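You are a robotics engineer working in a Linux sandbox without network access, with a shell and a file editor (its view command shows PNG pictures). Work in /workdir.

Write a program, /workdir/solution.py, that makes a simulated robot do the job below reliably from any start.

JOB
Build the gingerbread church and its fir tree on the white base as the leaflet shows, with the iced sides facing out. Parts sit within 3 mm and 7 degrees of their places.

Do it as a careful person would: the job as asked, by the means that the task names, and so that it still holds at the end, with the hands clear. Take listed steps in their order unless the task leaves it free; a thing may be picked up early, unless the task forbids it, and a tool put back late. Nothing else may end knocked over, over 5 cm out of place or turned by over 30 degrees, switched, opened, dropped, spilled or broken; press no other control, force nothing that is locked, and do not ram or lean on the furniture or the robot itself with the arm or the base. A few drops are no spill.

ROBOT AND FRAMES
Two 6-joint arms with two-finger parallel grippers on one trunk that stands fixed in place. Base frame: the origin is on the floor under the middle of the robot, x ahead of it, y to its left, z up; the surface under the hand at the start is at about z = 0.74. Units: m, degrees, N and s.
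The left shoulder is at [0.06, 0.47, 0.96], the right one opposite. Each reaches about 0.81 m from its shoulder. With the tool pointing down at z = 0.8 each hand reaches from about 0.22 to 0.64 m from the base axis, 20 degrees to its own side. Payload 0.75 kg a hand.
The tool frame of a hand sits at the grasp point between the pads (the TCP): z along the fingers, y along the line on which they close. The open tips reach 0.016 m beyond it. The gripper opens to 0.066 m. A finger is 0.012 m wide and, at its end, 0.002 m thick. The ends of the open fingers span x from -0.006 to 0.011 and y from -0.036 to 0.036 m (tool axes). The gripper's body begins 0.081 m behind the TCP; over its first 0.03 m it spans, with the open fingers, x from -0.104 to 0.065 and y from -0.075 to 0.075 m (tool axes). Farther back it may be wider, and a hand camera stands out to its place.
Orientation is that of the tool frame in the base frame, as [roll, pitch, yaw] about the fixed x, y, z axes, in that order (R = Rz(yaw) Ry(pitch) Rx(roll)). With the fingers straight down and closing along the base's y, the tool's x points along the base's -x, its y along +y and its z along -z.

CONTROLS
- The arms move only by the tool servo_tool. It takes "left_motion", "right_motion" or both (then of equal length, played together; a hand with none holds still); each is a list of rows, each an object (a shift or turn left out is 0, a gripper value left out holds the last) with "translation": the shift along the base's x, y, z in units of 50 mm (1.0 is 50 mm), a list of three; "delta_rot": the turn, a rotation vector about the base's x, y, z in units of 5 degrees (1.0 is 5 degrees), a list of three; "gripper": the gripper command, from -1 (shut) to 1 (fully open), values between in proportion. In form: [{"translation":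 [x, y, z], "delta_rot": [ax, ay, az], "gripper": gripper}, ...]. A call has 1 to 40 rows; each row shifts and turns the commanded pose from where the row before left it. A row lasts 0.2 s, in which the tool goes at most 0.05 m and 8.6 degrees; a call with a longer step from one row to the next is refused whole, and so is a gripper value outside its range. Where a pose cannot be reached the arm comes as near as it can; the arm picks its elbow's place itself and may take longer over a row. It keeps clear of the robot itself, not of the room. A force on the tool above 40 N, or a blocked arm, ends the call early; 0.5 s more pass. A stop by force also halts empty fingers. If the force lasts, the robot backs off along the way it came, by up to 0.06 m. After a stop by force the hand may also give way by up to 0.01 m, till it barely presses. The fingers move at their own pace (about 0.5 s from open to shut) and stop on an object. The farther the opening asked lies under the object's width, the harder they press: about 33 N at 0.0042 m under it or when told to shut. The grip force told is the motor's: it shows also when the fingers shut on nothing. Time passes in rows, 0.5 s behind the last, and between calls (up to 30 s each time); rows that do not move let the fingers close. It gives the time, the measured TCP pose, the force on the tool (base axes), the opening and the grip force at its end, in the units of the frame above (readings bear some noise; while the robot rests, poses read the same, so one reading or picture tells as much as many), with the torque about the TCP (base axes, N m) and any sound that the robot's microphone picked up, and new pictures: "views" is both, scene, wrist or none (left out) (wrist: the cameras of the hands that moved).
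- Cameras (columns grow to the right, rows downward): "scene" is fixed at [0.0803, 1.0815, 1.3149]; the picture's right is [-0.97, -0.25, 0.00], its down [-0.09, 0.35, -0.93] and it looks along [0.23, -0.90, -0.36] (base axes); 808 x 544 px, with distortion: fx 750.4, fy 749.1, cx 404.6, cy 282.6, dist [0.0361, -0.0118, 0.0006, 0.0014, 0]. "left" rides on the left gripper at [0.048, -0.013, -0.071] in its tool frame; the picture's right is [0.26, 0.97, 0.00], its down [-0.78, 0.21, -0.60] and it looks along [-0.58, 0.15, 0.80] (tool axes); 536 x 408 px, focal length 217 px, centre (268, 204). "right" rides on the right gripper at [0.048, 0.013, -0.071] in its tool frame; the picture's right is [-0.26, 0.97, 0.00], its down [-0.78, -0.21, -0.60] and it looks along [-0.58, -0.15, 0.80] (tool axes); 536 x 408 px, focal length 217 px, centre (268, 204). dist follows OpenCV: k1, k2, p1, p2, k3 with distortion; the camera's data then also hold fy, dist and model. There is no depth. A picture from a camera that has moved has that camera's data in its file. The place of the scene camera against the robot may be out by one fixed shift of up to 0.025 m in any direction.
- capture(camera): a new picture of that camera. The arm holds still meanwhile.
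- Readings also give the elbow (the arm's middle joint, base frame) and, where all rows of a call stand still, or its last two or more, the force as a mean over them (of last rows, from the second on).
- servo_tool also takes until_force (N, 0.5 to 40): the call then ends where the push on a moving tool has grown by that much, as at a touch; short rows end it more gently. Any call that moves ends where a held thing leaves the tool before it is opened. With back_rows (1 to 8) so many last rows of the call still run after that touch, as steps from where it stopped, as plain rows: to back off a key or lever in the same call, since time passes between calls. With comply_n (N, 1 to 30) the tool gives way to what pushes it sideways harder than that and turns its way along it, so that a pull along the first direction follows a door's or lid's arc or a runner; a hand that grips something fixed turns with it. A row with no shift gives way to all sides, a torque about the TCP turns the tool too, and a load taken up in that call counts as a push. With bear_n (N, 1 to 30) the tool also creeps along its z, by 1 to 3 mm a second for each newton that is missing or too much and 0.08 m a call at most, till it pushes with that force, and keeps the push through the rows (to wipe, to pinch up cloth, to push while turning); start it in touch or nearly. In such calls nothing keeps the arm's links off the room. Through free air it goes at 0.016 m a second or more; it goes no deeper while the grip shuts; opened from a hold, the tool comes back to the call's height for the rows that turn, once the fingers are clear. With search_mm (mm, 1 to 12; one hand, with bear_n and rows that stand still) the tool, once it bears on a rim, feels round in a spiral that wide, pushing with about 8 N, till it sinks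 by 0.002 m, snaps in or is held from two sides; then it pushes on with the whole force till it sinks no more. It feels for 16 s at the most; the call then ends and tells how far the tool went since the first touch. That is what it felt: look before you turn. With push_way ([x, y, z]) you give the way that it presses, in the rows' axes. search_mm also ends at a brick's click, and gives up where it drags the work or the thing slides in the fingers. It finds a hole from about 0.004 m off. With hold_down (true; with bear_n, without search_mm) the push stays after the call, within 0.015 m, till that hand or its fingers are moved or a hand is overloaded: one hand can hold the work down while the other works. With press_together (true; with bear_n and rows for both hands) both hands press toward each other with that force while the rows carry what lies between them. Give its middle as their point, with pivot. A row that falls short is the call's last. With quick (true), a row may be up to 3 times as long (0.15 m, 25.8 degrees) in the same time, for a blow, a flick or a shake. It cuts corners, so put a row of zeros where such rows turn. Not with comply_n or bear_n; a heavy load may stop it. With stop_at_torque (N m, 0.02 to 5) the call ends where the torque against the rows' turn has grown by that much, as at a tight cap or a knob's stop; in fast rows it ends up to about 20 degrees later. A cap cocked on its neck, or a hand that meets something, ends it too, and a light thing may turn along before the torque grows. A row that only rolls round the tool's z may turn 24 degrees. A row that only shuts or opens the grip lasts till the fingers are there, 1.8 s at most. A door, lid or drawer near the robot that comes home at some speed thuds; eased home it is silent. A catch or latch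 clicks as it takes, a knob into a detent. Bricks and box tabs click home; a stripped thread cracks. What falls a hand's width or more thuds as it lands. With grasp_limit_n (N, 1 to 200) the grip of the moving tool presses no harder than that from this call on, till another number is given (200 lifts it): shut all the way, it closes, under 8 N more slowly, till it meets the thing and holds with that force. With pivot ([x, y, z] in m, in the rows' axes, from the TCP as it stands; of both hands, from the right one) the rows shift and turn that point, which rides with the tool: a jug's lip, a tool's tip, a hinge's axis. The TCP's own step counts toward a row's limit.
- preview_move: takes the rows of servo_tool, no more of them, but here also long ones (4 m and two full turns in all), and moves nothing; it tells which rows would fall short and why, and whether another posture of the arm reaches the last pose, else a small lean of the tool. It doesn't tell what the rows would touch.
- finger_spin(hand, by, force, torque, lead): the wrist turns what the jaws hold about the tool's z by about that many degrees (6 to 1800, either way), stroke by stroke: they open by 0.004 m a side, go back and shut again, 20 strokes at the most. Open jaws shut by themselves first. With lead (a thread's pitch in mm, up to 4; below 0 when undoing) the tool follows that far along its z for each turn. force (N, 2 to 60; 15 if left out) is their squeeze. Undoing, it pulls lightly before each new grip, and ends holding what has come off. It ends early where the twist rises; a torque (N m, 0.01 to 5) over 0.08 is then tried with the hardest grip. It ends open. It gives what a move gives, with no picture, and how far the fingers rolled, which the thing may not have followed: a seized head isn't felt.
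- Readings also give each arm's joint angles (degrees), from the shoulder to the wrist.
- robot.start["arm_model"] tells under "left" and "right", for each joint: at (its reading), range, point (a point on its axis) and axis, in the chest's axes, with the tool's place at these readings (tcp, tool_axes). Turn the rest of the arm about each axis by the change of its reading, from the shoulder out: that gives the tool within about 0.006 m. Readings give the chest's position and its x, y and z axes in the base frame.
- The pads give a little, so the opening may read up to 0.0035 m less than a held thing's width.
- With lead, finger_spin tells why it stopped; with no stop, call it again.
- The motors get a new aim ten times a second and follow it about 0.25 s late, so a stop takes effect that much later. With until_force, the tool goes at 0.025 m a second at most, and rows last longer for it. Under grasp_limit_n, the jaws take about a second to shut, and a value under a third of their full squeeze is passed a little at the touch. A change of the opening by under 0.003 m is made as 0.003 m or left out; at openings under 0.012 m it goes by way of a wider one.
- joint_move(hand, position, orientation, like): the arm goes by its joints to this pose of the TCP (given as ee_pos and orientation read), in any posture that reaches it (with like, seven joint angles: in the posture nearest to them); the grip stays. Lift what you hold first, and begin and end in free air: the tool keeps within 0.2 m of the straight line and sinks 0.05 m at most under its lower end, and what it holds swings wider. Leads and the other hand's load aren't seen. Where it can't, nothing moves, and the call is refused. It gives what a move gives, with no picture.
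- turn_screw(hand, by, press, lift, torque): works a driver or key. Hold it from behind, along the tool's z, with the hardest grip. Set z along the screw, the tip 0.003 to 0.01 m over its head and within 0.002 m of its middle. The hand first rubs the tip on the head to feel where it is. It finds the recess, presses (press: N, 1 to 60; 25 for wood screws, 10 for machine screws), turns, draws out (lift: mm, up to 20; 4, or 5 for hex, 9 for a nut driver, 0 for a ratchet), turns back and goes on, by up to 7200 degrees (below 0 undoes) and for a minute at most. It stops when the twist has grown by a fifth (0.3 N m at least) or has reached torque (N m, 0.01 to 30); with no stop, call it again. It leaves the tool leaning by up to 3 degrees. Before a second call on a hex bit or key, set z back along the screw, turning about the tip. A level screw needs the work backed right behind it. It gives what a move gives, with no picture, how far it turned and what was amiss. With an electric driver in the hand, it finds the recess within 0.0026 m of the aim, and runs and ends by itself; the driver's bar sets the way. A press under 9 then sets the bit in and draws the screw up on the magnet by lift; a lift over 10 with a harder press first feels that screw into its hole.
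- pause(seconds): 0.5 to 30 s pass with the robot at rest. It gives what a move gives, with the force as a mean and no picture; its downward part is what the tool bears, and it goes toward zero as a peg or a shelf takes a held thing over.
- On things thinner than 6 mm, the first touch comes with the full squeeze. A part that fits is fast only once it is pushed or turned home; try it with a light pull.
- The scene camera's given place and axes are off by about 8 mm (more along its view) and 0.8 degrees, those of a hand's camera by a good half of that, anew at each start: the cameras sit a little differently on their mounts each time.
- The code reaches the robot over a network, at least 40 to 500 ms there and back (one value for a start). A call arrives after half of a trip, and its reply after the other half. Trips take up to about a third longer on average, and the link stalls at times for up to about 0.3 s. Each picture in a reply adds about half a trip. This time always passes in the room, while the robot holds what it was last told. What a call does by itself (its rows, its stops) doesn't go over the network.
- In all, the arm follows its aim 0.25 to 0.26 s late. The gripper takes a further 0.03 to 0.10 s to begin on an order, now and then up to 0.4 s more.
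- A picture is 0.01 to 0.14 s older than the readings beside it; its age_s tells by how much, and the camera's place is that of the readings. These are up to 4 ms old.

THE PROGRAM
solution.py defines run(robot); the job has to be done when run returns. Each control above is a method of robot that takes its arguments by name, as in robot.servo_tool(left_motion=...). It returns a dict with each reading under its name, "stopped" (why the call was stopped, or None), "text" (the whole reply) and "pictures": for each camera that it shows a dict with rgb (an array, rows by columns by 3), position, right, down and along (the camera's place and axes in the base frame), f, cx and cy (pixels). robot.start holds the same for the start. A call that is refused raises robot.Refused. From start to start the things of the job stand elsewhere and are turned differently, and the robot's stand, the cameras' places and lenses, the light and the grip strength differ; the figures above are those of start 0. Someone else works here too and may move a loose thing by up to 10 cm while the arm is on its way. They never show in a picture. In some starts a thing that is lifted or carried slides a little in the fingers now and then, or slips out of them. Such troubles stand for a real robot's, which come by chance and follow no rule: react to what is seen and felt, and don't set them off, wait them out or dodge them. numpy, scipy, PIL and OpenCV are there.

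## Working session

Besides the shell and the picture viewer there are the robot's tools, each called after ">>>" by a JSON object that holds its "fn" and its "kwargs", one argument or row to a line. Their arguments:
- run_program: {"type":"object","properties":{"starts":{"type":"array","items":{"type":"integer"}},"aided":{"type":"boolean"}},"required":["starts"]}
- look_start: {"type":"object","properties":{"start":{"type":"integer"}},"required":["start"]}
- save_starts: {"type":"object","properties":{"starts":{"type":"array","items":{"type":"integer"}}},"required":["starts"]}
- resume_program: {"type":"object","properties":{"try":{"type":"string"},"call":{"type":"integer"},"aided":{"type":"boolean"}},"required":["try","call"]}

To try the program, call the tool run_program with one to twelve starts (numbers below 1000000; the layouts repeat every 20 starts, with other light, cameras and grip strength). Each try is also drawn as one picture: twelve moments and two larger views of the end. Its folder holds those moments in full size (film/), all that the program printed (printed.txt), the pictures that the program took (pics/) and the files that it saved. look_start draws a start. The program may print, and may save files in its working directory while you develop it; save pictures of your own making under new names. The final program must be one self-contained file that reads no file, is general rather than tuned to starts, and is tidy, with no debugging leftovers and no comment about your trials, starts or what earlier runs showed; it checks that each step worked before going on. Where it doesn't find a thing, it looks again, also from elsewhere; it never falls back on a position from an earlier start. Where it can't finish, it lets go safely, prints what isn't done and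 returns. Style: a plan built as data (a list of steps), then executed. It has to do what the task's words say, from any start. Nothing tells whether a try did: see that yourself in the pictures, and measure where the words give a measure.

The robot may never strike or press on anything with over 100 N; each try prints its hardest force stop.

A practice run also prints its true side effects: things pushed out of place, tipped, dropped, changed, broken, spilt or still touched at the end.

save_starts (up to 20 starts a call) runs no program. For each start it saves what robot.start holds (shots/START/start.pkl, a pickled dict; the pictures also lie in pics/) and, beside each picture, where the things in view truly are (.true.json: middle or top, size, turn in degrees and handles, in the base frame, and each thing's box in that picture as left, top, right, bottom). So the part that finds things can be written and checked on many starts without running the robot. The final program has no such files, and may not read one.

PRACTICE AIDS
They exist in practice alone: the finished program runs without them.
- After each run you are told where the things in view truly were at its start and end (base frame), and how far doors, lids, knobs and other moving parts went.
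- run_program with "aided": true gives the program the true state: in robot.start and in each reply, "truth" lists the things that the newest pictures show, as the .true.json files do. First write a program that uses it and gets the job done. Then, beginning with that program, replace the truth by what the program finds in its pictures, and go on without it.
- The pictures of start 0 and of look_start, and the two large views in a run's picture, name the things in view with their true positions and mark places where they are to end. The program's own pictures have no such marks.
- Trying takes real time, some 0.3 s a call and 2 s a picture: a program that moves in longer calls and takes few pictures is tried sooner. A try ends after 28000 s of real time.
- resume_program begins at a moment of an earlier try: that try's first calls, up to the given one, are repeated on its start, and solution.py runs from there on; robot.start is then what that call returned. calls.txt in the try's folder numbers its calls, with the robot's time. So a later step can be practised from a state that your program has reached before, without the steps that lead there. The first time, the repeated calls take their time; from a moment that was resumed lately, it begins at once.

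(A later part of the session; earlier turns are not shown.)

```bash
cd /workdir && cat src/g_world.py src/h_arm.py
```

```text
from f_kin import *  # DEV

# ---------------------------------------------------------------- what is believed about the room
# One Kalman filter holds the errors of both arms, of their cameras and of every thing's pose.

DRIFT = 0.25  # millimetres by which a long move makes the tool's place less sure


def adjoint(frame):
    """Carries a small shift and turn, given in a frame, over to the base frame."""
    out = np.zeros((6, 6))
    out[:3, :3] = out[3:, 3:] = frame[:3, :3]
    out[:3, 3:] = np.cross(frame[:3, 3], frame[:3, :3].T).T
    return out


class Frame:
    """A pose that is estimated against a parent: another frame, an arm, or nothing."""

    def __init__(self, world, parent, local, doubt):
        self.world, self.parent, self.local = world, parent, local
        self.block = world.enrol(self, doubt)

    @property
    def pose(self):
        return self.local if self.parent is None else self.parent.pose @ self.local

    def motion(self):
        """How the frame moves with each of the filter's unknowns."""
        out = np.zeros((6, self.world.size)) if self.parent is None else self.parent.motion()
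        out[:, self.block] += adjoint(self.pose)
        return out

    def correct(self, step):
        self.local = self.local @ twist(step[self.block])

    def attach(self, parent):
        """Ties the frame, where it is now, to a new parent."""
        world, place = self.world, self.pose
        change = np.eye(world.size)
        change[self.block] = adjoint(inv(place)) @ (self.motion() - parent.motion())
        world.covariance = change @ world.covariance @ change.T
        world.loosen(self.block, spread(0.05, 0.05))
        self.parent, self.local = parent, inv(parent.pose) @ place

    def put(self, parent, place, doubt):
        """Forgets where the frame was and starts anew at the given place."""
        self.parent, self.local = parent, inv(parent.pose) @ place
        self.world.covariance[self.block, :] = self.world.covariance[:, self.block] = 0
        self.world.loosen(self.block, doubt)

    def unsettle(self, doubt, pivot=np.eye(4)):
        """Allows for a motion of this size about a pivot, which is given in the frame itself."""
        carry = adjoint(pivot) * doubt
        self.world.covariance[np.ix_(self.block, self.block)] += carry @ carry.T


class Thing(Frame):
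    def __init__(self, world, shape, parent, local, doubt):
        super().__init__(world, parent, local, doubt)
        self.shape, self.name, self.mesh = shape, shape.name, shape.mesh
        self.edges, self.match = 0, 0.0  # in the last picture: edge points due, and the share found
        self.area, self.alike = 0, 0.0  # pixels due, and the share that had its colours
        self.placed, self.due = False, np.eye(4)  # the step that placed it, and its proper pose on the base
        self.stand, self.snug = None, True  # snug: its place leaves it next to no play
        self.haunts = []  # once it has been lost: the poses at which it is likeliest to turn up

    def level(self):
        """The room's axes at the thing's middle, in its own frame."""
        return pose(self.shape.middle, self.pose[:3, :3].T)


def bodies(things):
    return [(thing.mesh, thing.pose) for thing in things]


class ArmModel:
    """Where a tool truly is for given joint readings: the arm's mount is a little out, and so is each joint."""

    def __init__(self, world, hand):
        self.world, self.hand = world, hand
        self.q, self.opening, self.local = np.zeros(6), WIDEST, np.zeros(6)
        self.block = world.enrol(self, np.array([1.2, 0.7, 0.6, 3.5, 2, 3.5]) * DEG)
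        self.mount = Frame(world, None, pose(shoulder(hand)), spread((5, 4, 1.5), (0.3, 0.6, 0.1)))
        self.camera = Frame(world, self, camera_mount(hand), spread(4, 0.4))

    @property
    def displacement(self):
        return self.mount.pose @ pose(-shoulder(self.hand))

    def linkage(self, q):
        """The true pose of the tool, and a true point and direction of each axis."""
        (tool, points, axes), off = chain(self.hand, q + self.local), self.displacement
        return off @ tool, apply(off, points), axes @ off[:3, :3].T

    def tool_at(self, q):
        return self.linkage(q)[0]

    def joints_for(self, tool):
        return joints(self.hand, inv(self.displacement) @ tool) - self.local

    @property
    def pose(self):
        return self.tool_at(self.q)

    def motion(self):
        _, points, axes = self.linkage(self.q)
        out = self.mount.motion()
        out[:, self.block] = np.c_[np.cross(points, axes), axes].T
        return out

    def correct(self, step):
        self.local = self.local + step[self.block]

    def unsettle(self, by):
        """Allows for all of the arm's errors to have changed, by about so many millimetres at the tool."""
        self.world.loosen(self.block, by * np.array([0.1, 0.1, 0.12, 0.25, 0.25, 0.25]) * DEG)
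        self.mount.unsettle(by * spread(0.7, 0.05))

    def moved_to(self, q):
        self.unsettle(DRIFT * np.sqrt(0.02 + min(1.0, np.abs(q - self.q).max() / (40 * DEG))))
        self.q = q


class View:
    """A picture, its lens and the pixels in it that tell nothing."""

    def __init__(self, picture):
        self.rgb = np.asarray(picture["rgb"])
        height, width = self.rgb.shape[:2]
        self.lens = Lens(picture["f"], picture["cx"] - 0.5, picture["cy"] - 0.5, width, height)
        self.hidden = np.zeros((height, width), bool)

    def cropped(self, pixels, margin):
        """The part of the view around these pixels (row, column), in whole blocks of eight."""
        top, left = np.maximum(pixels.min(0) - margin, 0) // 8 * 8
        bottom, right = np.minimum(pixels.max(0) + margin, self.hidden.shape) // 8 * 8
        part = copy(self)
        part.rgb, part.hidden = self.rgb[top:bottom, left:right], self.hidden[top:bottom, left:right]
        part.lens = Lens(self.lens.f, *(self.lens.centre - (left, top)), right - left, bottom - top)
        return part

    def hide_hands(self, camera, arms):
        hands = np.max([hand_mask(self.lens, inv(arm.pose) @ camera, arm.opening) for arm in arms], 0)
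        away = cv2.distanceTransform(1 - hands, cv2.DIST_L2, 3)
        soft = cv2.GaussianBlur(self.rgb, (3, 3), 0)
        black = ((soft.max(2) < 95) & (np.ptp(soft, axis=2) < 16) & (away < 25)).astype(np.uint8)
        black = cv2.dilate(cv2.erode(black, np.ones((11, 11), np.uint8)), np.ones((15, 15), np.uint8))
        self.hidden = (away < 3) | (black > 0)


# Passes of a fit: the picture's scale, the pixels searched, and the misses (full pixels) still heeded.
CLOSE = ((0.5, 4, 5, 1.5), (1.0, 3, 2.5, 0.8), (1.0, 2, 1.0, 0.6))
WIDE = ((0.25, 4, 12, 4), (0.5, 5, 8, 2), *CLOSE)
WIDER = ((0.125, 4, 25, 8), (0.125, 4, 16, 6), *WIDE)
SHAPE_DOUBT = np.r_[spread(0.12, 0.2), 0.3, 0.3, 0.3]  # how far a picture may mislead about a pose and three sizes


# How a thing may have moved about a pivot in its own frame: as a rule, and at most.
Play = namedtuple("Play", "pivot near far")


def skin(thing, count):
    """Points all over a thing, about so many on its largest side: where each lies, the way it faces, and its hue."""
    cell = np.sqrt(np.prod(np.sort(thing.shape.size)[1:]) / count)
    lens, rows = Lens(5000 / cell, 50, 50, 101, 101), []
    for turn in (*rx(np.arange(4) * np.pi / 2), *ry(np.array([-1, 1]) * np.pi / 2)):
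        camera = pose(thing.shape.middle, turn) @ pose(-5000 * UP)
        face_at, nearness, colours, _ = render(lens, camera, [(thing.mesh, np.eye(4))])
        v, u = np.nonzero(face_at)
        points = apply(camera, lens.rays(np.c_[u, v]) / nearness[v, u, None])
        rows.append(np.c_[points, np.tile(-turn[:, 2], (len(u), 1)), hue(colours)[face_at[v, u]]])
    return np.split(np.vstack(rows).astype(np.float32), (3, 6), axis=1)


class Palette:
    """How well a picture's colours speak for poses of one thing, given where the others are."""

    def __init__(self, view, camera, thing, count):
        self.lens, self.camera = view.lens.scaled(0.5), camera
        self.points, self.normals, self.hues = skin(thing, count)
        rgb, hidden = (cv2.resize(image.astype(np.float32), None, None, 0.5, 0.5, cv2.INTER_AREA)
                       for image in (view.rgb, view.hidden))
        rest = Drawing(self.lens, camera, bodies(other for other in thing.world.things if other is not thing))
        self.seen, self.nearness = hue(balanced(rgb, rest.rgb, hidden == 0)), rest.nearness + hidden
        self.new = ((np.linalg.norm(self.seen - hue(rest.rgb), axis=2) > CLOSE_HUE) | (rest.owner <= 0)) & (hidden == 0)
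        main_hues = hue(thing.mesh.colours[0]), np.median(self.hues[abs(self.normals[:, 1]) > 0.5], 0)
        own, ground = (np.min([np.linalg.norm(self.seen - one, axis=2) for one in hues], 0)
                       for hues in (main_hues, hue(np.array([TEAL, WOOD]))))
        self.tolerance = np.minimum(CLOSE_HUE, 2 * ground).astype(np.float32)
        self.plain = cv2.morphologyEx(np.uint8(own < self.tolerance), cv2.MORPH_CLOSE, np.ones((5, 5), np.uint8)) > 0

    def showing(self, places):
        """For each pose and each point of the skin: its pixel's row and column, and how large it shows there."""
        local = (inv(self.camera) @ places).astype(np.float32)
        turns = local[:, :3, :3].swapaxes(1, 2)
        near = self.points @ turns + local[:, None, :3, 3]
        facing = np.maximum(-np.einsum("ijk,ijk->ij", near, self.normals @ turns), 0) / np.linalg.norm(near, axis=2)
        u, v = np.moveaxis(np.rint(np.clip(self.lens.project(near), -1, 9999)).astype(int), -1, 0)
        inside = (u >= 0) & (v >= 0) & (u < self.lens.width) & (v < self.lens.height)
        pixels = v * inside, u * inside
        enlarged = (150 / np.clip(near[..., 2], 40, 150)) ** 2
        return pixels, facing * enlarged * (inside & (self.nearness[pixels] * near[..., 2] < 1))

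    def worth(self, places):
        """For each pose, how much of the thing's visible skin shows its colours, less how much does not."""
        pixels, shown = self.showing(places)
        alike = ((self.seen[pixels] - self.hues) ** 2).sum(-1) < self.tolerance[pixels] ** 2
        found = np.maximum(alike, 0.5 * self.plain[pixels])
        return (shown * np.where(found > 0, found * (0.1 + 0.9 * self.new[pixels]), -1)).sum(1)


def hunt(thing, play, worth, toll):
    """The move within its play that gives a thing the worthiest pose, and what that gains over staying."""
    chance = np.random.default_rng(0)
    steps = chance.uniform(-1, 1, (3000, 6)) * play.far
    steps[:1200, 3:] = 0
    for size in (0.12, 0.06, 0.03, 0):
        moves = play.pivot @ twist(steps) @ inv(play.pivot)
        scores = worth(thing.pose @ moves) - toll * np.linalg.norm(steps / (play.far + 1e-9), axis=1)
        steps = np.repeat(steps[np.argsort(-scores)[:30]], 16, 0)
        steps[1:] += size * play.far * chance.normal(size=steps[1:].shape)
    return moves[scores.argmax()], scores.max() - worth(thing.pose[None])[0]


def likely_moves(view, camera, thing, play):
    """Yields moves after which a thing's edges, or its colours, would lie clearly better on the picture's."""
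    things, palette = thing.world.things, Palette(view, camera, thing, 400)
    found = Matches(view.rgb, view.hidden, view.lens, camera, bodies(things), 2, 0.5)
    own = np.nonzero(found.body == things.index(thing))[0][:160]
    if len(own) >= 10:
        whole = palette.showing(thing.pose[None])[1].sum() + 5
        for worth in (lambda places: found.likeness(own, inv(camera) @ places),
                      lambda places: palette.worth(places) / whole):
            move, gain = hunt(thing, play, worth, 0.02)
            if gain > 0.06:
                yield move


class World:
    def __init__(self):
        self.members, self.covariance = [], np.zeros((0, 0))
        self.things, self.missing = [], []  # those whose places are known, and those still to be found
        self.spots = []  # where to look to see the whole mat

    @property
    def size(self):
        return len(self.covariance)

    def enrol(self, member, doubt):
        block = np.arange(self.size, self.size + len(doubt))
        self.members.append(member)
        self.covariance = np.pad(self.covariance, (0, len(doubt)))
        self.loosen(block, doubt)
        return block

    def loosen(self, block, doubt):
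        self.covariance[block, block] += np.square(doubt)

    def state(self):
        return self.covariance.copy(), [dict(vars(thing)) for thing in self.things], [m.local for m in self.members]

    def restore(self, state):
        self.covariance = state[0].copy()
        for thing, attributes in zip(self.things, state[1]):
            vars(thing).update(attributes)
        for member, local in zip(self.members, state[2]):
            member.local = local

    def add(self, shape, parent, local, doubt):
        self.things.append(Thing(self, shape, parent, local, doubt))
        return self.things[-1]

    def the(self, shape):
        return next(thing for thing in self.things if thing.shape is shape)

    def jostle(self):
        """Allows for the work to have been nudged."""
        for thing in self.things:
            if thing.shape is BASE:
                thing.unsettle(spread((0.2, 0.2, 0), (0, 0, 0.08)))
            elif thing.placed:
                thing.unsettle(spread(0.1 if thing.snug else (0.6, 0.6, 0.2), 0.3))

    def shift(self, step):
        for member in self.members:
            member.correct(step)

    def pin(self, frame, other, spot, wanted, doubt):
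        """Takes it as measured that a frame has the wanted pose against another, judged at a spot of that other."""
        back = inv(other.pose @ spot)
        miss = untwist(back @ other.pose @ wanted @ inv(back @ frame.pose))
        link = adjoint(back) @ (frame.motion() - other.motion())
        gain = self.covariance @ link.T @ np.linalg.inv(link @ self.covariance @ link.T + np.diag(doubt ** 2))
        self.shift(gain @ miss)
        self.covariance = self.covariance - gain @ link @ self.covariance

    def evidence(self, view, camera, things, found, tolerance, trust):
        """Sums up what the matched edges say, as information about the filter's unknowns."""
        eye, eye_motion = camera.pose, camera.motion()
        information, pull = np.zeros((self.size, self.size)), np.zeros(self.size)
        for number, thing in enumerate(things):
            own = found.body == number
            thing.edges, thing.match = int(own.sum()), 0.0
            thing.area, thing.alike = found.area[number], found.alike[number] / (found.area[number] + 1)
            if thing.edges < 6:
                continue
            points, across = apply(thing.pose, found.points[own]), found.across[own]
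            near = apply(inv(eye), points)
            miss = ((found.seen[own] - view.lens.project(near)) * across).sum(1)
            weight = np.clip((found.score[own] - 0.55) / 0.3, 0, 1) / (1 + (miss / tolerance) ** 2) ** 2
            thing.match = float(np.mean(weight > 0.2))
            if thing.match < trust:
                continue
            slope = np.c_[across, -(across * near[:, :2]).sum(1) / near[:, 2]] * view.lens.f / near[:, 2:]
            slope, middle = slope @ eye[:3, :3].T, points.mean(0)
            stretch = (slope @ thing.pose[:3, :3]) * (found.points[own] - thing.shape.middle) / thing.shape.size
            rows = np.c_[slope, np.cross(points - middle, slope), stretch]
            square = rows.T @ (rows * weight[:, None]) / tolerance ** 2
            cap = np.linalg.inv(np.eye(9) + square * SHAPE_DOUBT ** 2)
            link = adjoint(pose(-middle)) @ (thing.motion() - eye_motion)
            information += link.T @ (cap[:6] @ square[:, :6] @ link)
            pull += link.T @ (cap[:6] @ (rows.T @ (weight * miss))) / tolerance ** 2
        return information, pull

    def fit(self, view, camera, passes=CLOSE, things=None):
        """Adjusts all poses until the drawn edges lie on those in the picture."""
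        things = self.things if things is None else things
        prior, total = np.linalg.inv(self.covariance), np.zeros(self.size)
        for scale, reach, first, last in passes:
            found = Matches(view.rgb, view.hidden, view.lens, camera.pose, bodies(things), reach, scale)
            for tolerance in np.geomspace(first, last, 4):
                information, pull = self.evidence(view, camera, things, found, tolerance, 0.25 * (reach <= 2))
                step = np.linalg.solve(prior + information, pull - prior @ total)
                self.shift(step)
                total += step
        covariance = np.linalg.inv(prior + information)
        self.covariance = (covariance + covariance.T) / 2

    def agreement(self, without=None):
        """The share of the model's edges that the last fit found."""
        things = [thing for thing in self.things if thing is not without]
        return (sum(thing.match * thing.edges for thing in things) + 20) / (sum(thing.edges for thing in things) + 30)

    def explain(self, view, arm, loose=None, play=None):
        """Fits a hand's picture, searching as widely as it takes; an unexplained picture changes nothing.

        The loose thing counts as moved within its play if that explains the picture clearly better.
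        """
        before, fits = self.state(), []
        for passes, slack in ((CLOSE, 0.0), (WIDE, 1.5), (WIDER, 5.0)):
            self.restore(before)
            arm.unsettle(slack)
            start = self.state()
            self.fit(view, arm.camera, passes)
            fits.append((self.agreement(loose) - 0.04 * len(fits), start, self.state()))
            if max(fit[0] for fit in fits) > 0.7 - 0.15 * len(fits):
                break
        agreement, start, fitted = max(fits, key=lambda fit: fit[0])
        self.restore(fitted if agreement > 0.22 else (before[0], fitted[1], before[2]))
        self.said = [round(fit[0], 2) for fit in fits]  # DEV
        if not loose or loose.match > 0.8:
            return
        best, bar, count = self.state(), max(loose.match + 0.09, 0.27), 1.15 * loose.match * loose.edges + 15
        steady = loose.local  # DEV
        self.said += [round(loose.match, 2)]  # DEV
        for jump in (np.eye(4), *likely_moves(view, arm.camera.pose, loose, play)):
            self.restore(start)
            loose.local = loose.local @ jump
            loose.unsettle(play.near, play.pivot)
            self.fit(view, arm.camera, WIDE)
            self.said += [round(loose.match, 2)]  # DEV
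            better = loose.match > bar and loose.match * loose.edges > count
            if better and self.agreement(loose) > max(agreement - 0.15, 0.22):
                best, bar = self.state(), loose.match + 0.03
                self.said += ["TAKEN", untwist(inv(steady @ play.pivot) @ loose.local @ play.pivot)]  # DEV
        self.restore(best)
from g_world import *  # DEV

# ---------------------------------------------------------------- driving an arm

STICTION = np.array([0.14, 0.82, 0.3, 0.03, 0.05, 0.0]) * DEG  # how far each joint's aim has to lead it
SAG = np.array([0, -0.175, -0.07, -0.6, -0.5, 0]) * DEG  # and how much farther for each N m that it bears
PAD = np.array([4.0, 0.0, 10.0])  # the middle of the fingers' hold, in the tool's frame
EMPTY = 1.5  # newtons of squeeze under which the fingers hold nothing


class Trouble(Exception):
    """A step did not come out as it should."""


class Lost(Trouble):
    """A thing is not where it was believed to be."""

    def __init__(self, thing, how):
        super().__init__(f"the {thing.name} {how}")
        self.thing = thing


def between(path, shift=30.0, turn=6.0):
    """Joint angles along a path, in steps of at most so many millimetres and degrees."""
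    out = []
    for a, b in zip(path, path[1:]):
        tools = chain("left", np.linspace(a, b, 7))[0]
        far = np.linalg.norm(np.diff(tools[:, :3], axis=0), axis=1).sum(0)
        count = int(max(far[3] / shift, norm(far[:3]) / np.sqrt(2) / (turn * DEG))) + 1
        out += list(np.linspace(a, b, count + 1)[1:])
    return np.array(out).reshape(-1, 6)


def play_of(thing):
    """How a thing can move by itself: between the fingers, over the mat, or in its socket."""
    if isinstance(thing.parent, Arm):
        near, far = ((3, 0.5, 1), (18, 0, 3)) if thing.shape is STICK else ((3, 0.5, 3), (18, 0, 18))
        return Play(inv(thing.local) @ pose(PAD), spread(near, (2, 8, 2)), spread(far, (0, 25, 0)))
    if thing.parent.shape is MAT:
        return Play(thing.level(), spread((15, 15, 0), (0, 0, 10)), spread((40, 40, 0), (0, 0, 30)))
    return Play(pose(thing.shape.boxes[0, 0]), spread(4, 6), spread(8, 8))


class Arm(ArmModel):
    def __init__(self, robot, world, hand):
        super().__init__(world, hand)
        self.robot, self.other, self.view = robot, None, None
        self.held, self.grip, self.failed = None, None, []  # failed: the grips of attempts that went wrong
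        self.read(robot.start)
        self.halt()

    def halt(self):
        """Takes the arm to be at rest where it is."""
        self.wanted, self.lead = self.q, np.zeros(6)
        self.aim, self.unsure = self.q + SAG * gravity_torques(self.hand, self.q), 20.0  # the command, and its doubt

    def read(self, reply):
        self.reply = reply
        if self.hand in reply["pictures"]:
            self.view = View(reply["pictures"][self.hand])
        turn = Rotation.from_euler("xyz", reply[self.hand + "_orientation"], degrees=True)
        self.moved_to(joints(self.hand, pose(np.array(reply[self.hand + "_ee_pos"]) * 1000, turn.as_matrix())))
        self.opening = reply[self.hand + "_grip_width"] * 1000
        self.squeeze = reply[self.hand + "_grip_force"]
        self.force = np.array(reply[self.hand + "_wrist_force"])

    def rows(self, path, pace):
        """Rows along a path of joint angles, eased at its ends, with each aim ahead of its joint by the stiction."""
        stops = [self.wanted, *between([self.wanted, *path], 44 * pace, 7.8 * min(1.0, 1.5 * pace))]
        if len(stops) > 2 and pace > 0.15:
            ending = np.outer([0.55, 0.85, 1], stops[-1] - stops[-2]) + stops[-2]
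            stops = [stops[0], 0.6 * stops[0] + 0.4 * stops[1], *stops[1:-1], *ending]
        rows = []
        for q in stops[1:]:
            self.lead = np.clip(self.lead + 20 * (q - self.wanted), -STICTION, STICTION)
            last, self.wanted, self.aim = self.aim, q, q + self.lead + SAG * gravity_torques(self.hand, q)
            step = gap(*chain(self.hand, [self.aim, last])[0])
            count = int(max(norm(step[:3]) / 49.5, norm(step[3:]) / (8.5 * DEG))) + 1
            rows += [{"translation": (step[:3] / 50 / count).tolist(),
                      "delta_rot": (step[3:] / DEG / 5 / count).tolist()} for _ in range(count)]
        return rows

    def move(self, path=(), opening=None, look=None, pace=1.0, rest=0, touching=False):
        """Follows a path of joint angles, then looks at a thing (or, with True, at whatever is there)."""
        self.unsure += 0.1 + np.abs(np.diff([self.wanted, *path], axis=0)).sum(0).max() / (6 * DEG)
        rows = self.rows(path, pace) + [{} for _ in range(rest if len(path) else max(rest, 1))]
        if opening is not None:
            rows[0]["gripper"] = float(np.clip(2 * opening / WIDEST - 1, -1, 1))
        while rows:
            some, rows = rows[:40], rows[40:]
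            views = "wrist" if look and not rows else "none"
            self.read(self.robot.servo_tool(**{self.hand + "_motion": some}, views=views))
            short = not rows and norm(gap(*chain(self.hand, [self.wanted, self.q])[0])[:3]) > 18
            stopped = short or self.reply["stopped"] or "commanded pose" in self.reply["text"]
            if stopped:
                note("STOP", short, self.reply["stopped"], self.reply["text"][:300])  # DEV
                self.other.read(self.reply)
                self.other.halt()
                self.halt()
            for arm in (self, self.other):
                if arm.held and arm.squeeze < EMPTY:
                    part, arm.held = arm.held, None
                    raise Lost(part, "slipped out of the fingers")
            if stopped and len(path):
                raise Trouble(f"the {self.hand} arm was stopped")
        HOOK[1](self, len(path), pace, touching)  # DEV
        if len(path) and not touching:
            gain = self.unsure / (self.unsure + 1 + 6 * pace)
            self.aim, self.unsure = self.aim - gain * (self.wanted - self.q), (1 - gain) * self.unsure
        if not touching:
            self.wanted = self.q
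        if look:
            self.study(self.held if look is True else look)

    def look(self, thing=True):
        self.move(look=thing, touching=True)

    def study(self, thing=None):
        """Fits the model to the newest picture of this hand's camera, allowing for the thing to have shifted."""
        self.other.read(self.reply)
        self.view.hide_hands(self.camera.pose, (self, self.other))
        self.world.explain(self.view, self, thing, thing and play_of(thing))
        if thing and isinstance(thing.parent, Arm):
            thing.unsettle(spread((0.15, 0.05, 0.15), (0.3, 0.3, 0.2)), play_of(thing).pivot)

    def straight(self, *tools):
        """Joint angles that lead the tool straight through these poses."""
        path, last = [], self.tool_at(self.wanted)
        for tool in tools:
            step = gap(tool, last)
            count = int(max(norm(step[:3]) / 20, norm(step[3:]) / (6 * DEG))) + 1
            path += [pose(last[:3, 3] + step[:3] * k / count, rot(step[3:] * k / count) @ last[:3, :3])
                     for k in range(1, count + 1)]
            last = tool
        path = self.joints_for(np.array(path))
        if leeway(path).min() < -9 or np.abs(np.diff([self.wanted, *path], axis=0)).max() > 60 * DEG:
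            raise Trouble(f"the {self.hand} hand cannot reach there")
        return path

    def settle(self, tool):
        """Nudges the tool until its readings put it at the pose."""
        for _ in range(3):
            off = gap(tool, self.pose)
            if norm(off[:3]) < 1.5 and norm(off[3:]) < 1.5 * DEG:
                return
            self.move(self.straight(tool), pace=0.1)
```

```bash
cd /workdir && ls runs | tail -40 && cat dev/harness.py dev/stub.py dev/s.sh && cat dev/t59.py dev/t60.py
```

```text
007_start16
008_start0
008_start16
009_start16
009_start8
010_start16
010_start8
011_start16
011_start8
012_start0
012_start13
013_start13
013_start20
014_start13
014_start20
015_start13
015_start20
016_start20
017_start1
017_start12
017_start19
017_start3
018_start1
018_start12
019_start22
019_start32
020_start25
020_start40
021_start23
021_start33
023_start33
023_start45
024_start46
024_start52
026_start7
026_start9
027_start10
027_start14
027_start15
027_start29
from common import *
from l_main import *
import l_main,a_geom,e_shapes,h_arm,traceback,copyreg,glob
SHAPES=[s for s in vars(e_shapes).values() if isinstance(s,Shape)]; SHAPES+=[s.stand for s in SHAPES if s.stand]
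def shape_no(k): return SHAPES[k]
copyreg.pickle(Shape,lambda s:(shape_no,(SHAPES.index(s),)))
def fmt(x):
    if isinstance(x,Transfer):
        g=lambda g:g and '%s t%.0f'%(np.round(apply(g.tool,PAD)),np.arccos(np.clip(-g.tool[2,2],-1,1))/DEG)
        return '%.1f %s %s %s'%(x.cost,x.part.name,x.arm.hand,g(x.grip))+('' if x.meeting is None else ' -> %s %s at %s'%(x.taker.hand,g(x.second),np.round(x.meeting[:3,3])))
    if isinstance(x,np.ndarray): return e6(x) if x.shape==(6,) else str(np.round(x,1))
    if isinstance(x,tuple): return ' '.join(map(fmt,x))
    return '%.2f'%x if isinstance(x,float) else str(x)
class Counted:
    def __init__(s,robot): s.r,s.n,s.start,s.last,s.Refused=robot,0,robot.start,robot.start,getattr(robot,'Refused',KeyError)
    def __getattr__(s,k):
        f=getattr(s.r,k)
        def g(**kw): s.n+=1; s.last=f(**kw); return s.last
        return g
class Log:
    def __init__(s,robot):
        s.robot,s.k,s.out,s.t0=robot,0,open('out.txt','w',buffering=1),time.time(); HOOK[0]=s.p; HOOK[1]=s.m; s.mv=open('moves.pkl','wb',buffering=0); os.makedirs('L',exist_ok=True)
        study=Arm.study
        def logged(a,*x): study(a,*x); s.shot(a,*x)
        Arm.study=logged
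    def p(s,*a): print(s.robot.n,*map(fmt,a),file=s.out)
    def m(s,a,n,pace,touching): pickle.dump((s.robot.n,a.hand,n,pace,touching,a.wanted,a.q,a.aim,a.lead,0,a.force,a.reply['time']),s.mv)
    def shot(s,a,near=None):
        w=a.world; near=near or a.held or min([t for t in w.things if t.shape in GRIPS] or w.things,key=lambda t:norm(apply(t.pose,t.shape.boxes[-1,0])-apply(a.pose,(0,0,30))))
        pickle.dump(dict(hand=a.hand,view=a.view,cam=a.camera.pose,things=[(t.shape,t.pose) for t in w.things],q=a.q,opening=a.opening,truth=a.reply.get('truth'),focus=w.things.index(near) if near in w.things else 0,n=s.robot.n),open('L/%03d.pkl'%s.k,'wb'))
        s.p('#%d'%s.k,a.hand[0],'t%.0f/%.0f'%(a.reply['time'],time.time()-s.t0),near.name,near.edges,near.match,int(near.area),float(near.alike),'|',*w.said); s.k+=1
    def save(s,arms,i):
        for a in arms: a.robot=None
        pickle.dump((arms,i,s.robot.n),open('state%02d.pkl'%i,'wb'))
        for a in arms: a.robot=s.robot
def dropper(log,R):
    move=Arm.move; S=dict(armed=False)
    def patched(a,path=(),opening=None,look=None,pace=1.0,**k):
        if S['armed'] and a.held and len(path) and pace==1.0:
            S['armed']=False; stops=between([a.wanted,*path],20); n=int(R.uniform(.1,.65)*len(stops))+1
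            rows=a.rows(stops[:n],1.0)[:38]; g=2*(a.grip.width-a.grip.bite)/WIDEST-1; rows[max(0,len(rows)-4)]['gripper']=min(1,g+.3)
            a.read(a.robot.servo_tool(**{a.hand+'_motion':rows+[{},{'gripper':g}]})); a.wanted=a.q; part,a.held=a.held,None
            log.p('EVENT drop',part.name,part.pose[:3,3]); raise Lost(part,'was dropped')
        return move(a,path,opening,look,pace,**k)
    Arm.move=patched
    return S
def skewer(log,R):
    import k_skills
    line=k_skills.line_up; done=[]
    def patched(arm,target):
        p=arm.held
        if p.shape in done: return line(arm,target)
        done.append(p.shape); a=R.uniform(0,6.28) if p.shape not in (ROOF,STICK) else R.choice([1,-1])*np.pi/2
        d=np.array([np.cos(a),np.sin(a),0])*(3.5 if p.shape in (ROOF,STICK) else 2.8); log.p('EVENT skew',p.name,d)
        return line(arm,lambda:shifted(target(),d))
    k_skills.line_up=patched
def go(robot,resume=None,last=16,drops=(),skip=(),skew=False):
    robot=Counted(robot); log=Log(robot)
    if skew: skewer(log,np.random.default_rng(int(robot.start['left_ee_pos'][0]*1e4)))
    D=dropper(log,np.random.default_rng(int(robot.start['left_ee_pos'][0]*1e4))); gone=[]
    l_main.unfinished=lambda w:[s for s in unfinished(w) if not any(s is g for g in gone)]
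    def step(arms,mishaps):
        w=arms[0].world; i=[s is (l_main.unfinished(w) or PLAN[-1:])[0] for s in PLAN].index(True)
        if not mishaps: log.save(arms,i); log.p('STEP',i,PLAN[i].shape.name)
        if drops:
            w.spots=[]
            if not mishaps: D['armed']=i in drops
            if len(mishaps)>=4 or i in skip or sum('nowhere' in str(m) for m in mishaps):
                log.p('EVENT skip',i); get_clear(arms)
                for a in arms:
                    if a.held:
                        with suppress(Trouble): put_away(a)
                    if a.held: p=a.held; a.held=None; a.move(opening=60,rest=2); w.things.remove(p)
                w.missing.clear(); mishaps.clear(); gone.append(PLAN[i])
                if not l_main.unfinished(w): raise SystemExit
                return step(arms,mishaps)
        if i>=last or (last==0 and w.missing): raise SystemExit
    HOOK[2]=step
    try:
        if resume:
            arms,first,robot.n=pickle.load(open(resume,'rb')); it=iter(arms)
            for a in arms: a.robot=robot
            l_main.World=lambda:arms[0].world; l_main.Arm=lambda *a:next(it); l_main.take_stock=lambda *a:0
        l_main.run(robot)
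    except SystemExit: pass
    except Exception: traceback.print_exc(file=log.out)
import sys; sys.path.insert(0,'/workdir/dev')
from harness import go
def run(robot): go(robot)
for d in /workdir/runs/$1_*; do echo $d; grep -E "TROUBLE|STOP|Error|transfer.*->|EVENT" $d/out.txt | cut -c1-170; grep PLACED $d/out.txt | sed -E 's/^([0-9]+) PLACED (....)[a-z ]*\[.*\] (\[.*\])/\2\3/' | tr -s ' ' | tr '\n' ' '; echo; tail -2 $d/out.txt | cut -c1-100; done
import glob,re,numpy as np
R=[]
for f in sorted(glob.glob('runs/0[12][0-9]_*/out.txt')):
    if int(f[5:8])<18: continue
    L=open(f).read().split('\n')
    for i,l in enumerate(L):
        if re.match(r'\d+ seen \[',l):
            m=[];j=i-1
            while ' #' in L[j]:
                h=L[j].split('|')[0].split(); m.append((float(h[-3]),int(h[-4]))); name=' '.join(h[4:-4]); j-=1
            z=float(l.split('[')[1].split()[2].strip('|'))
            last='peck' not in L[i+1] and 'hover' not in L[i+1]
            R.append((max(a for a,b in m[:2]),z,last,f[5:16],l.split()[0],name,m[:2]))
for r in sorted(R)[:14]: print(*r)
print(len(R))
for r in sorted(R,key=lambda r:r[1])[:12]: print(*r)
import glob,re,numpy as np
R=[];G=[]
for f in sorted(glob.glob('runs/0[12][0-9]_*/out.txt')):
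    if int(f[5:8])<18: continue
    L=open(f).read().split('\n'); first=True
    for i,l in enumerate(L):
        if 'STEP' in l: first=False
        m=re.match(r'\d+ seen ([a-z ]+)\[.*\] (.*)',l)
        if m and first:
            v=np.array(m[2].split(),float).reshape(-1,2); v=v[np.argsort(-v[:,0])]
            if v[0,1]>.55 or v[0,0]>400: R.append((v[0,0],v[0,1],v[1,0],f[5:16],m[1]))
        if ' grasp [' in l:
            for j in (i-2,i-1):
                if ' #' not in L[j]: continue
                h=L[j].split('|')[0].split(); G.append((float(h[-3]),int(h[-4]),float(h[-1]),j-i,f[5:16],h[1],' '.join(h[4:-4])))
print(len(R))
for r in sorted(R)[:22]: print(*r)
print(len(G))
for r in sorted(G)[:25]: print(*r)
```

```bash
cd /workdir && cat src/a_geom.py src/e_shapes.py src/f_kin.py
```

```text
from collections import namedtuple
from contextlib import suppress
from copy import copy
from functools import cache, partial
from itertools import islice, product

import cv2
import numpy as np
from scipy.spatial import Delaunay, KDTree
from scipy.spatial.distance import cdist
from scipy.spatial.transform import Rotation

cv2.setNumThreads(1)

# ---------------------------------------------------------------- geometry
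# Lengths are in millimetres and angles in radians; a pose is a 4 x 4 matrix.

DEG = np.pi / 180
HOOK = [lambda *a: None] * 3  # DEV
note = lambda *a: HOOK[0](*a)  # DEV
UP = np.array([0.0, 0.0, 1.0])


def about(axis, angle):
    """Rotation matrices about a coordinate axis, for one angle or many."""
    i, j = (axis + 1) % 3, (axis + 2) % 3
    out = np.zeros(np.shape(angle) + (3, 3))
    out[..., axis, axis] = 1
    out[..., i, i] = out[..., j, j] = np.cos(angle)
    out[..., j, i], out[..., i, j] = np.sin(angle), -np.sin(angle)
    return out


rx, ry, rz = (partial(about, axis) for axis in range(3))


def rot(vector):
    return cv2.Rodrigues(vector)[0] if vector.ndim == 1 else Rotation.from_rotvec(vector).as_matrix()


def rotvec(matrix):
    return Rotation.from_matrix(matrix).as_rotvec()


def pose(position=(0, 0, 0), rotation=np.eye(3)):
    out = np.zeros(np.broadcast_shapes(np.shape(position)[:-1], np.shape(rotation)[:-2]) + (4, 4))
    out[..., :3, :3], out[..., :3, 3], out[..., 3, 3] = rotation, position, 1
    return out


def at(x, y, z=0.0, yaw=0.0):
    """An upright pose; the yaw is in degrees."""
    return pose((x, y, z), rz(yaw * DEG))


def inv(frame):
    return pose(-frame[:3, :3].T @ frame[:3, 3], frame[:3, :3].T)


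def apply(frame, points):
    turned = np.asarray(points, float) @ np.swapaxes(frame[..., :3, :3], -1, -2)
    return turned + (frame[:3, 3] if frame.ndim == 2 else frame[..., None, :3, 3])


def shifted(frame, by):
    return pose(frame[..., :3, 3] + by, frame[..., :3, :3])


def twist(step):
    """The pose made of a shift and a rotation vector."""
    return pose(step[..., :3], rot(step[..., 3:]))


def untwist(frame):
    return np.r_[frame[:3, 3], rotvec(frame[:3, :3])]


def gap(a, b):
    """Shift and turn that lead from pose b to pose a, in the outer axes."""
    return np.r_[a[:3, 3] - b[:3, 3], rotvec(a[:3, :3] @ b[:3, :3].T)]


def yaw_of(frame):
    return np.arctan2(frame[1, 0], frame[0, 0])


def norm(vector):
    return float(np.linalg.norm(vector))


def orthonormal(columns):
    u, _, v = np.linalg.svd(np.array(columns, float).T)
    return u @ v


def spread(shift, turn):
    """Six standard deviations, from millimetres and degrees."""
    return np.r_[np.broadcast_to(shift, 3), np.broadcast_to(turn, 3) * DEG].astype(float)
from d_match import *  # DEV

# ---------------------------------------------------------------- the shapes of the kit
# A standing part's frame is at the middle of its lower edge: x along it, z up, the icing towards -y.

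BROWN, WHITE, TEAL, WOOD = (150, 85, 45), (215, 213, 205), (90, 125, 120), (180, 155, 112)
RED, GREEN, YELLOW, BLUE = (175, 30, 35), (40, 115, 50), (190, 150, 20), (40, 85, 160)
CHOCOLATE, SHADOW, FIR = (58, 42, 38), (130, 128, 122), (58, 102, 58)
THICK, SLOT, TAB = 7.7, 8.7, 12.0  # a plate's thickness, a slot's width, a tab's height
BASE_TOP = 18.0
FLOOR = BASE_TOP - TAB


def rectangle(width, height, x=0.0, y=0.0):
    return np.array([[-1, -1], [1, -1], [1, 1], [-1, 1]]) * [width / 2, height / 2] + [x, y]


def circle(radius, x=0.0, y=0.0):
    angles = np.arange(16) * np.pi / 8
    return np.c_[np.cos(angles), np.sin(angles)] * radius + [x, y]


def mirrored(*half):
    half = np.array(half, float)
    return np.vstack([half, (half[half[:, 0] > 0] * [-1, 1])[::-1]])


def arch(half, sill, spring, tip, x=0.0):
    return mirrored((half, sill), (half, spring), (0.74 * half, 0.44 * spring + 0.56 * tip), (0, tip)) + [x, 0]


def tabbed(tab, *rest):
    return mirrored((tab / 2, 0), (tab / 2, TAB), (rest[0][0], TAB), *rest)


def inset(loop, by):
    runs = np.roll(loop, -1, 0) - loop
    inward = runs[:, ::-1] * [-1, 1] / np.linalg.norm(runs, axis=1)[:, None]
    before = np.roll(inward, 1, 0)
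    return loop + by * (inward + before) / np.maximum(1 + (inward * before).sum(1), 0.4)[:, None]


def lifted(loop, z):
    return np.c_[loop, np.full(len(loop), z)]


def band(lower, upper, colour, rounded=False):
    corners = zip(lower, np.roll(lower, -1, 0), np.roll(upper, -1, 0), upper)
    return [Face([quad], colour, rounded) for quad in corners]


def slab(outline, bottom, top, colour, side=None, pockets=(), floor=0.0, inside=None):
    faces = [Face([lifted(outline, top)] + [lifted(p[::-1], top) for p in pockets], colour),
             Face([lifted(outline[::-1], bottom)], colour)]
    faces += band(lifted(outline, bottom), lifted(outline, top), side or colour)
    for pocket in pockets:
        faces += band(lifted(pocket[::-1], floor), lifted(pocket[::-1], top), inside)
        faces.append(Face([lifted(pocket, floor)], inside))
    return faces


def lathed(profile, colour):
    rings = [lifted(circle(radius), z) for radius, z in profile]
    ends = [Face([rings[-1]], colour, True), Face([rings[0][::-1]], colour, True)]
    return [face for lower, upper in zip(rings, rings[1:]) for face in band(lower, upper, colour, True)] + ends


def piping(loop, z, height):
    """A line of white icing along a loop."""
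    outer, inner = inset(loop, -0.65), inset(loop, 0.65)[::-1]
    sides = [band(lifted(edge, z), lifted(edge, z + height), WHITE) for edge in (outer, inner)]
    return [Face([lifted(outer, z + height), lifted(inner, z + height)], WHITE, True), *sides[0], *sides[1]]


def moved(faces, frame):
    return [Face([apply(frame, loop) for loop in f.loops], f.colour, f.rounded) for f in faces]


def plate(outline, border=None, windows=(), green_above=None, both_sides=False):
    half = THICK / 2
    lines = ([] if border is None else [border]) + [loop for loop, _ in windows]
    patches = windows if green_above is None else [(inset(outline[outline[:, 1] >= green_above], 0.8), FIR)]
    icing = [face for loop in lines for face in piping(loop, half, 0.25 if both_sides else 0.7)]
    icing += [Face([lifted(loop, half + 0.3)], colour) for loop, colour in patches]
    if both_sides:
        icing += moved(icing, pose(rotation=ry(np.pi)))
    return moved(slab(outline, -half, half, BROWN) + icing, pose(rotation=rx(np.pi / 2)))


def wall(width, height, tab, *windows):
    border = mirrored((width / 2 - 2.9, 15.5), (width / 2 - 2.9, height - 2.5))
    return plate(tabbed(tab, (width / 2, height)), border, windows)


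def lattice(z):
    """The roof's border and its crossing lines of icing."""
    faces = piping(rectangle(138, 58), z, 1.1)
    for middle, slope in product(np.arange(-84, 85, 28), (-1, 1)):
        low, high = np.clip([middle - 29, middle + 29], -69, 69)
        bead = slab(rectangle((high - low) * np.sqrt(2), 1.3), 0, 1.1, WHITE)
        faces += moved(bead[0:5:2], at((low + high) / 2, slope * ((low + high) / 2 - middle), z, 45 * slope))
    return faces


def upright(*bands):
    """Boxes (middle, half size) around a plate, from (half width, bottom, top)."""
    return [((0, 0, (low + high) / 2), (half, 4.5, (high - low) / 2)) for half, low, high in bands]


class Shape:
    """How a thing looks, the boxes that enclose it, the stand that it comes on, and if it has a front."""

    def __init__(self, name, faces, boxes, stand=None, raised=0.0, sided=False):
        self.name, self.mesh, self.boxes = name, Mesh(faces), np.array(boxes, float)
        self.stand, self.raised, self.sided = stand, raised, sided
        self.size = np.maximum(np.ptp(self.mesh.tails, axis=0), 1)
        self.middle = self.mesh.tails.min(0) + self.size / 2


def holder(tab, height=TAB):
    faces = slab(rectangle(tab + 13.8, 28), 0, height, WOOD, (125, 115, 80),
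                 [rectangle(tab + 1.2, SLOT)], 0.1, (80, 62, 40))
    return Shape("holder", faces, [((0, 0, height / 2), (tab / 2 + 7, 14, height / 2))])


NAVE, TOWER, TREE = 58.0, -50.0, (-112.0, -45.0)  # where they stand on the base
BASE_SLOTS = [rectangle(SLOT, 31.1, *TREE)] + [slot for k in (-1, 1) for slot in (
    rectangle(SLOT, 57.1, NAVE + 61 * k), rectangle(81.1, SLOT, NAVE, 41 * k),
    rectangle(SLOT, 25.1, TOWER + 23 * k), rectangle(37.1, SLOT, TOWER, 26 * k))]

MAT = Shape("mat", [Face([lifted(rectangle(1400, 2000), 0)], TEAL)], [((0, 0, -50), (700, 1000, 50))])
BASE = Shape(
    "base",
    slab(rectangle(300, 170), 0, BASE_TOP, WHITE, (150, 160, 155), BASE_SLOTS, FLOOR, SHADOW)
    + [Face([lifted(circle(6.1, TOWER, -43 - 15 * k), BASE_TOP + 0.5)], colour)
       for k, colour in enumerate((RED, GREEN, RED))],
    [((0, 0, 9), (150, 85, 9))], sided=True)
GABLE = Shape(
    "gable wall",
    plate(tabbed(56, (44.9, 50.8), (59.2, 58), (65.8, 67.4), (60.2, 70), (54.8, 64.8), (0, 104)),
          mirrored((42.1, 15.5), (42.1, 70.9), (0, 100.4)),
          [(circle(12, 0, 76.6), RED)] + [(arch(8, 24.5, 41, 54.5, x), GREEN) for x in (-18, 18)]),
    upright((28, 0, 12), (45, 12, 78), (66, 52, 70), (30, 78, 90), (13, 90, 102)), holder(56), sided=True)
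LONG_WALL = Shape(
    "long wall",
    wall(112, 70, 80, *[(arch(9, 25.4, 43.1, 58.4, x), colour) for x, colour in ((-33, RED), (0, YELLOW), (33, BLUE))]),
    upright((40, 0, 12), (56, 12, 70)), holder(80), sided=True)
NARROW_WALL = Shape(
    "narrow tower wall",
    wall(42, 127, 24, (arch(8.1, 90.5, 104.4, 117.6), YELLOW), (arch(4.9, 37.5, 57, 65.4), BLUE)),
    upright((12, 0, 12), (21, 12, 127)), holder(24), sided=True)
WIDE_WALL = Shape(
    "wide tower wall",
    wall(54, 127, 36, (arch(8.1, 90.5, 104.4, 117.6), YELLOW), (circle(6.5, 0, 75.7), RED),
         (arch(13, 17.5, 38.5, 60.5), CHOCOLATE)),
    upright((18, 0, 12), (27, 12, 127)), holder(36), sided=True)
ROOF = Shape(
    "roof",
    slab(rectangle(146, 66), 0, 8, BROWN) + lattice(8)
    + lathed([(10.4, 8), (9.8, 18), (8, 23), (3.8, 25)], RED),
    [((0, 0, 4), (73, 33, 4)), ((0, 0, 16), (8, 8, 9))])
STICK = Shape(
    "peppermint stick",
    moved(lathed([(5, -65), (5, 65)], WHITE), pose(rotation=ry(np.pi / 2))),
    [((0, 0, 0), (65, 4.5, 4.5))],
    Shape("cradle", [face for x in (-45, 45) for face in slab(rectangle(10, 30, x), 0, 12.7, WOOD, (125, 115, 80))],
          [((x, 0, 6.5), (5, 15, 6.5)) for x in (-45, 45)]), raised=13.0)
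LID = Shape(
    "tower lid",
    slab(rectangle(57.5, 63.5), 7, 15, BROWN, None, [rectangle(SLOT, 21.1)], 7, (105, 60, 38))
    + piping(rectangle(55.4, 61.4), 15, 0.5) + slab(rectangle(36, 42), 0, 7, BROWN),
    [((0, 0, 11), (29, 32, 4)), ((0, 0, 3.5), (18, 21, 3.5))])
TREE_FOOT = Shape(
    "fir tree foot",
    plate(mirrored((15, 0), (15, 12), (29, 12), (15.5, 33.5), (23.6, 33.5), (12.4, 55), (4.7, 55), (4.7, 34.5)),
          green_above=TAB, both_sides=True),
    upright((15, 0, 12), (29, 12, 22), (23, 22, 42), (17, 42, 55)), holder(30))
TREE_TOP = Shape(
    "fir tree top",
    plate(mirrored((4.7, 23.5), (4.7, 0), (29, 0), (15.5, 21.5), (23.6, 21.5), (12.2, 43.5), (17.6, 43.5), (0, 74)),
          green_above=0, both_sides=True),
    upright((29, 0, 10), (23, 10, 30), (17, 30, 54), (9, 54, 74)), holder(58))
SPIRE_FOOT = Shape(
    "spire foot",
    plate(mirrored((10, 0), (10, 7.5), (25, 7.5), (12.3, 57.5), (4.6, 57.5), (4.6, 32.6)),
          mirrored((22.4, 10), (10.9, 56), (6.3, 56), (6.3, 31.2)), both_sides=True),
    upright((10, 0, 7.5), (25, 7.5, 30), (19, 30, 57.5)), holder(20, 7.5))
SPIRE_TOP = Shape(
    "spire top",
    plate(mirrored((4.5, 26.6), (4.5, 0), (25, 0), (3.9, 81.2), (3.9, 92.3), (11.8, 92.3), (11.8, 100),
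                   (3.9, 100), (3.9, 109)),
          mirrored((6.4, 27.6), (6.4, 2), (22.5, 2), (2, 82), (2, 94.3), (9.9, 94.3), (9.9, 98.4),
                   (2, 98.4), (2, 107.1)), both_sides=True),
    upright((25, 0, 25), (19, 25, 55), (12, 55, 109)), holder(50))
from e_shapes import *  # DEV

# ---------------------------------------------------------------- the robot's own geometry

SIDE = {"left": 1, "right": -1}
UPPER_ARM, FOREARM, HAND = np.array([60.0, 0, 300]), 300.0, 199.7
CRANK = np.arctan2(UPPER_ARM[0], UPPER_ARM[2])
LOWEST, HIGHEST = np.array([-150, -95, 30, -150, 16, -168]) * DEG, np.array([150, 66, 160, 150, 120, 168]) * DEG
DOWN = np.diag([-1.0, 1.0, -1.0])
WIDEST = 66.0
FINGER = np.array([(0.1, 16), (8.3, 16), (19.4, -32), (24.7, -42.3), (27.3, -46.8), (27.3, -49.5), (25.7, -53),
                   (18, -70), (-10, -70), (-25, -54)])  # its outline in the tool's x and z


def shoulder(hand):
    return np.array([60.0, 470.0 * SIDE[hand], 960.0])


def camera_mount(hand):
    s = SIDE[hand]
    axes = [[0.2555 * s, 0.9668, 0], [-0.776, 0.205 * s, -0.5966], [-0.5768, 0.1525 * s, 0.8025]]
    return pose((48, -12.8 * s, -71.2), orthonormal(axes))


def chain(hand, q):
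    """For joint angles (one set or many): the tool's pose, and a point and direction of each axis."""
    q = np.moveaxis(np.asarray(q, float), -1, 0)
    waist = rz(q[0])
    upper = waist @ ry(q[1])
    fore = upper @ ry(q[2] - np.pi / 2)
    rolled = fore @ rx(q[3])
    last = rolled @ ry(q[4]) @ rx(q[5])
    elbow = shoulder(hand) + upper @ UPPER_ARM
    root, wrist = np.broadcast_to(shoulder(hand), elbow.shape), elbow + FOREARM * fore[..., 0]
    axes = [waist[..., 2], waist[..., 1], waist[..., 1], fore[..., 0], rolled[..., 1], last[..., 0]]
    tool = pose(wrist + HAND * last[..., 0], last @ ry(np.pi / 2))
    return tool, np.stack([root, root, elbow, wrist, wrist, wrist], -2), np.stack(axes, -2)


def joints(hand, tool):
    """The joint angles for tool poses; out of reach, the elbow comes out straight."""
    wrist = tool[..., :3, 3] - HAND * tool[..., :3, 2] - shoulder(hand)
    out, upper = np.hypot(wrist[..., 0], wrist[..., 1]), norm(UPPER_ARM)
    bend = np.arccos(np.clip(((wrist ** 2).sum(-1) - upper ** 2 - FOREARM ** 2) / (2 * upper * FOREARM), -1, 1))
    waist = np.arctan2(wrist[..., 1], wrist[..., 0])
    lean = np.arctan2(out, wrist[..., 2]) - np.arctan2(FOREARM * np.sin(bend), upper + FOREARM * np.cos(bend))
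    rest = ry(np.pi / 2 - lean - bend) @ rz(-waist) @ tool[..., :3, :3] @ ry(-np.pi / 2)
    return np.stack([waist, lean - CRANK, bend + CRANK, np.arctan2(rest[..., 1, 0], -rest[..., 2, 0]),
                     np.arccos(np.clip(rest[..., 0, 0], -1, 1)), np.arctan2(rest[..., 0, 1], rest[..., 0, 2])], -1)


def leeway(q):
    """Degrees that the tightest joint has left; negative where the pose is not to be used."""
    return np.minimum(q - LOWEST, HIGHEST - q).min(-1) / DEG


def gravity_torques(hand, q):
    """Roughly what each joint bears of the arm's weight, in N m."""
    tool, points, axes = chain(hand, q)
    root, elbow, wrist = (points[..., k, :] for k in (1, 2, 3))
    links = ((root + elbow) / 2, 2), ((elbow + wrist) / 2, 3), (wrist + 85 * tool[..., :3, 2], 6)
    return sum((axes * np.cross(centre[..., None, :] - points, -0.008 * UP)).sum(-1) * (np.arange(6) < carried)
               for centre, carried in links)


def finger_sides(opening):
    """The outlines of the inner and the outer side of both fingers, in the tool's frame."""
    back = 16 - FINGER[:, 1]
    sides = [np.c_[FINGER[:, 0], opening / 2 + y, FINGER[:, 1]] for y in (0.1 * back, 2 + 0.39 * np.minimum(back, 72))]
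    return np.array([[side * [1, sign, 1] for side in sides] for sign in (1, -1)])


@cache
def hand_balls(opening):
    """Balls (x, y, z, radius) that stand for the fingers, the gripper's body and its cameras."""
    balls = [(48, 0, -82, 28), (-55, 0, -115, 30), (-88, 0, -115, 32), (0, 0, -135, 36), (0, 0, -175, 36)]
    balls += [(x, y, -88, 20) for x in (-12, 20) for y in (-57, -28, 0, 28, 57)]
    for back in (0, 5, 11, 18, 26, 36, 48, 62):
        xs = np.linspace(-0.36 * back, 8.3 + 0.23 * back + 5 * (back > 50), 2 + back // 14)
        for x, y, sign in product(xs, (0.1 * back, 2 + 0.39 * back), (-1, 1)):
            balls.append((x, sign * (opening / 2 + y), 16 - back, 0.03 * back))
    return np.array(balls, float)


def hand_mask(lens, camera, opening):
    """Which pixels a hand covers, for a camera given in its tool's frame."""
    mask = np.zeros((lens.height, lens.width), np.uint8)
    for inner, outer in apply(inv(camera), finger_sides(opening)):
        for polygon in [inner, outer, *np.stack([inner, np.roll(inner, 1, 0), np.roll(outer, 1, 0), outer], 1)]:
            polygon = lens.project(clip_near(polygon))
            if len(polygon):
                cv2.fillPoly(mask, [np.rint(np.clip(polygon, -2e4, 2e4)).astype(np.int32)], 1)
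    if norm(camera[:3, 3] - camera_mount("left")[:3, 3]) > 45:
        for *middle, radius in hand_balls(opening):
            near = apply(inv(camera), middle)
            if near[2] > radius > 10:
                cv2.circle(mask, lens.project(near).astype(int).tolist(), int(lens.f * radius / near[2]), 1, -1)
    return mask


def seat_of_camera(hand, lens, rgb, opening):
    """The camera's pose on the hand, from where the dark fingers show in its picture."""
    light = np.log(np.clip(rgb.max(2), 25, 130).astype(np.float32))
    shares = np.linspace(0, 1, 12)[:, None]
    tails, runs = [], []
    for inner, outer in finger_sides(opening):
        for a, b, length in ((outer[1], outer[2], 0.7), (inner[0], inner[-1], 0.9), (inner[0], inner[1], 1.0)):
            tails.append(a + (b - a) * length * shares)
            runs.append(np.tile((b - a) / norm(b - a), (len(shares), 1)))
    tails, runs, camera = np.vstack(tails), np.vstack(runs), camera_mount(hand)
    here, ahead = (lens.project(apply(inv(camera), points)) for points in (tails, tails + runs))
    outward = (ahead - here)[:, ::-1] * [-1, 1] / np.linalg.norm(ahead - here, axis=1)[:, None]
    outward *= np.repeat([-1, 1, -1, 1, -1, 1], len(shares))[:, None]
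    for step, count, blur in ((1.5, 8, 3.0), (0.5, 4, 1.5), (0.15, 4, 0.8)):
        shifts = np.array(list(product(range(-count, count + 1), repeat=3))) * step
        pixels = lens.project(apply(inv(camera), tails - shifts[:, None]))
        soft = cv2.GaussianBlur(light, (0, 0), blur)
        outside, inside = (cv2.remap(soft, (pixels + k * blur * outward).astype(np.float32), None, cv2.INTER_LINEAR,
                                     borderMode=cv2.BORDER_REPLICATE) for k in (1, -1))
        camera = shifted(camera, shifts[np.argmax((outside - inside).sum(1))])
    return camera
```

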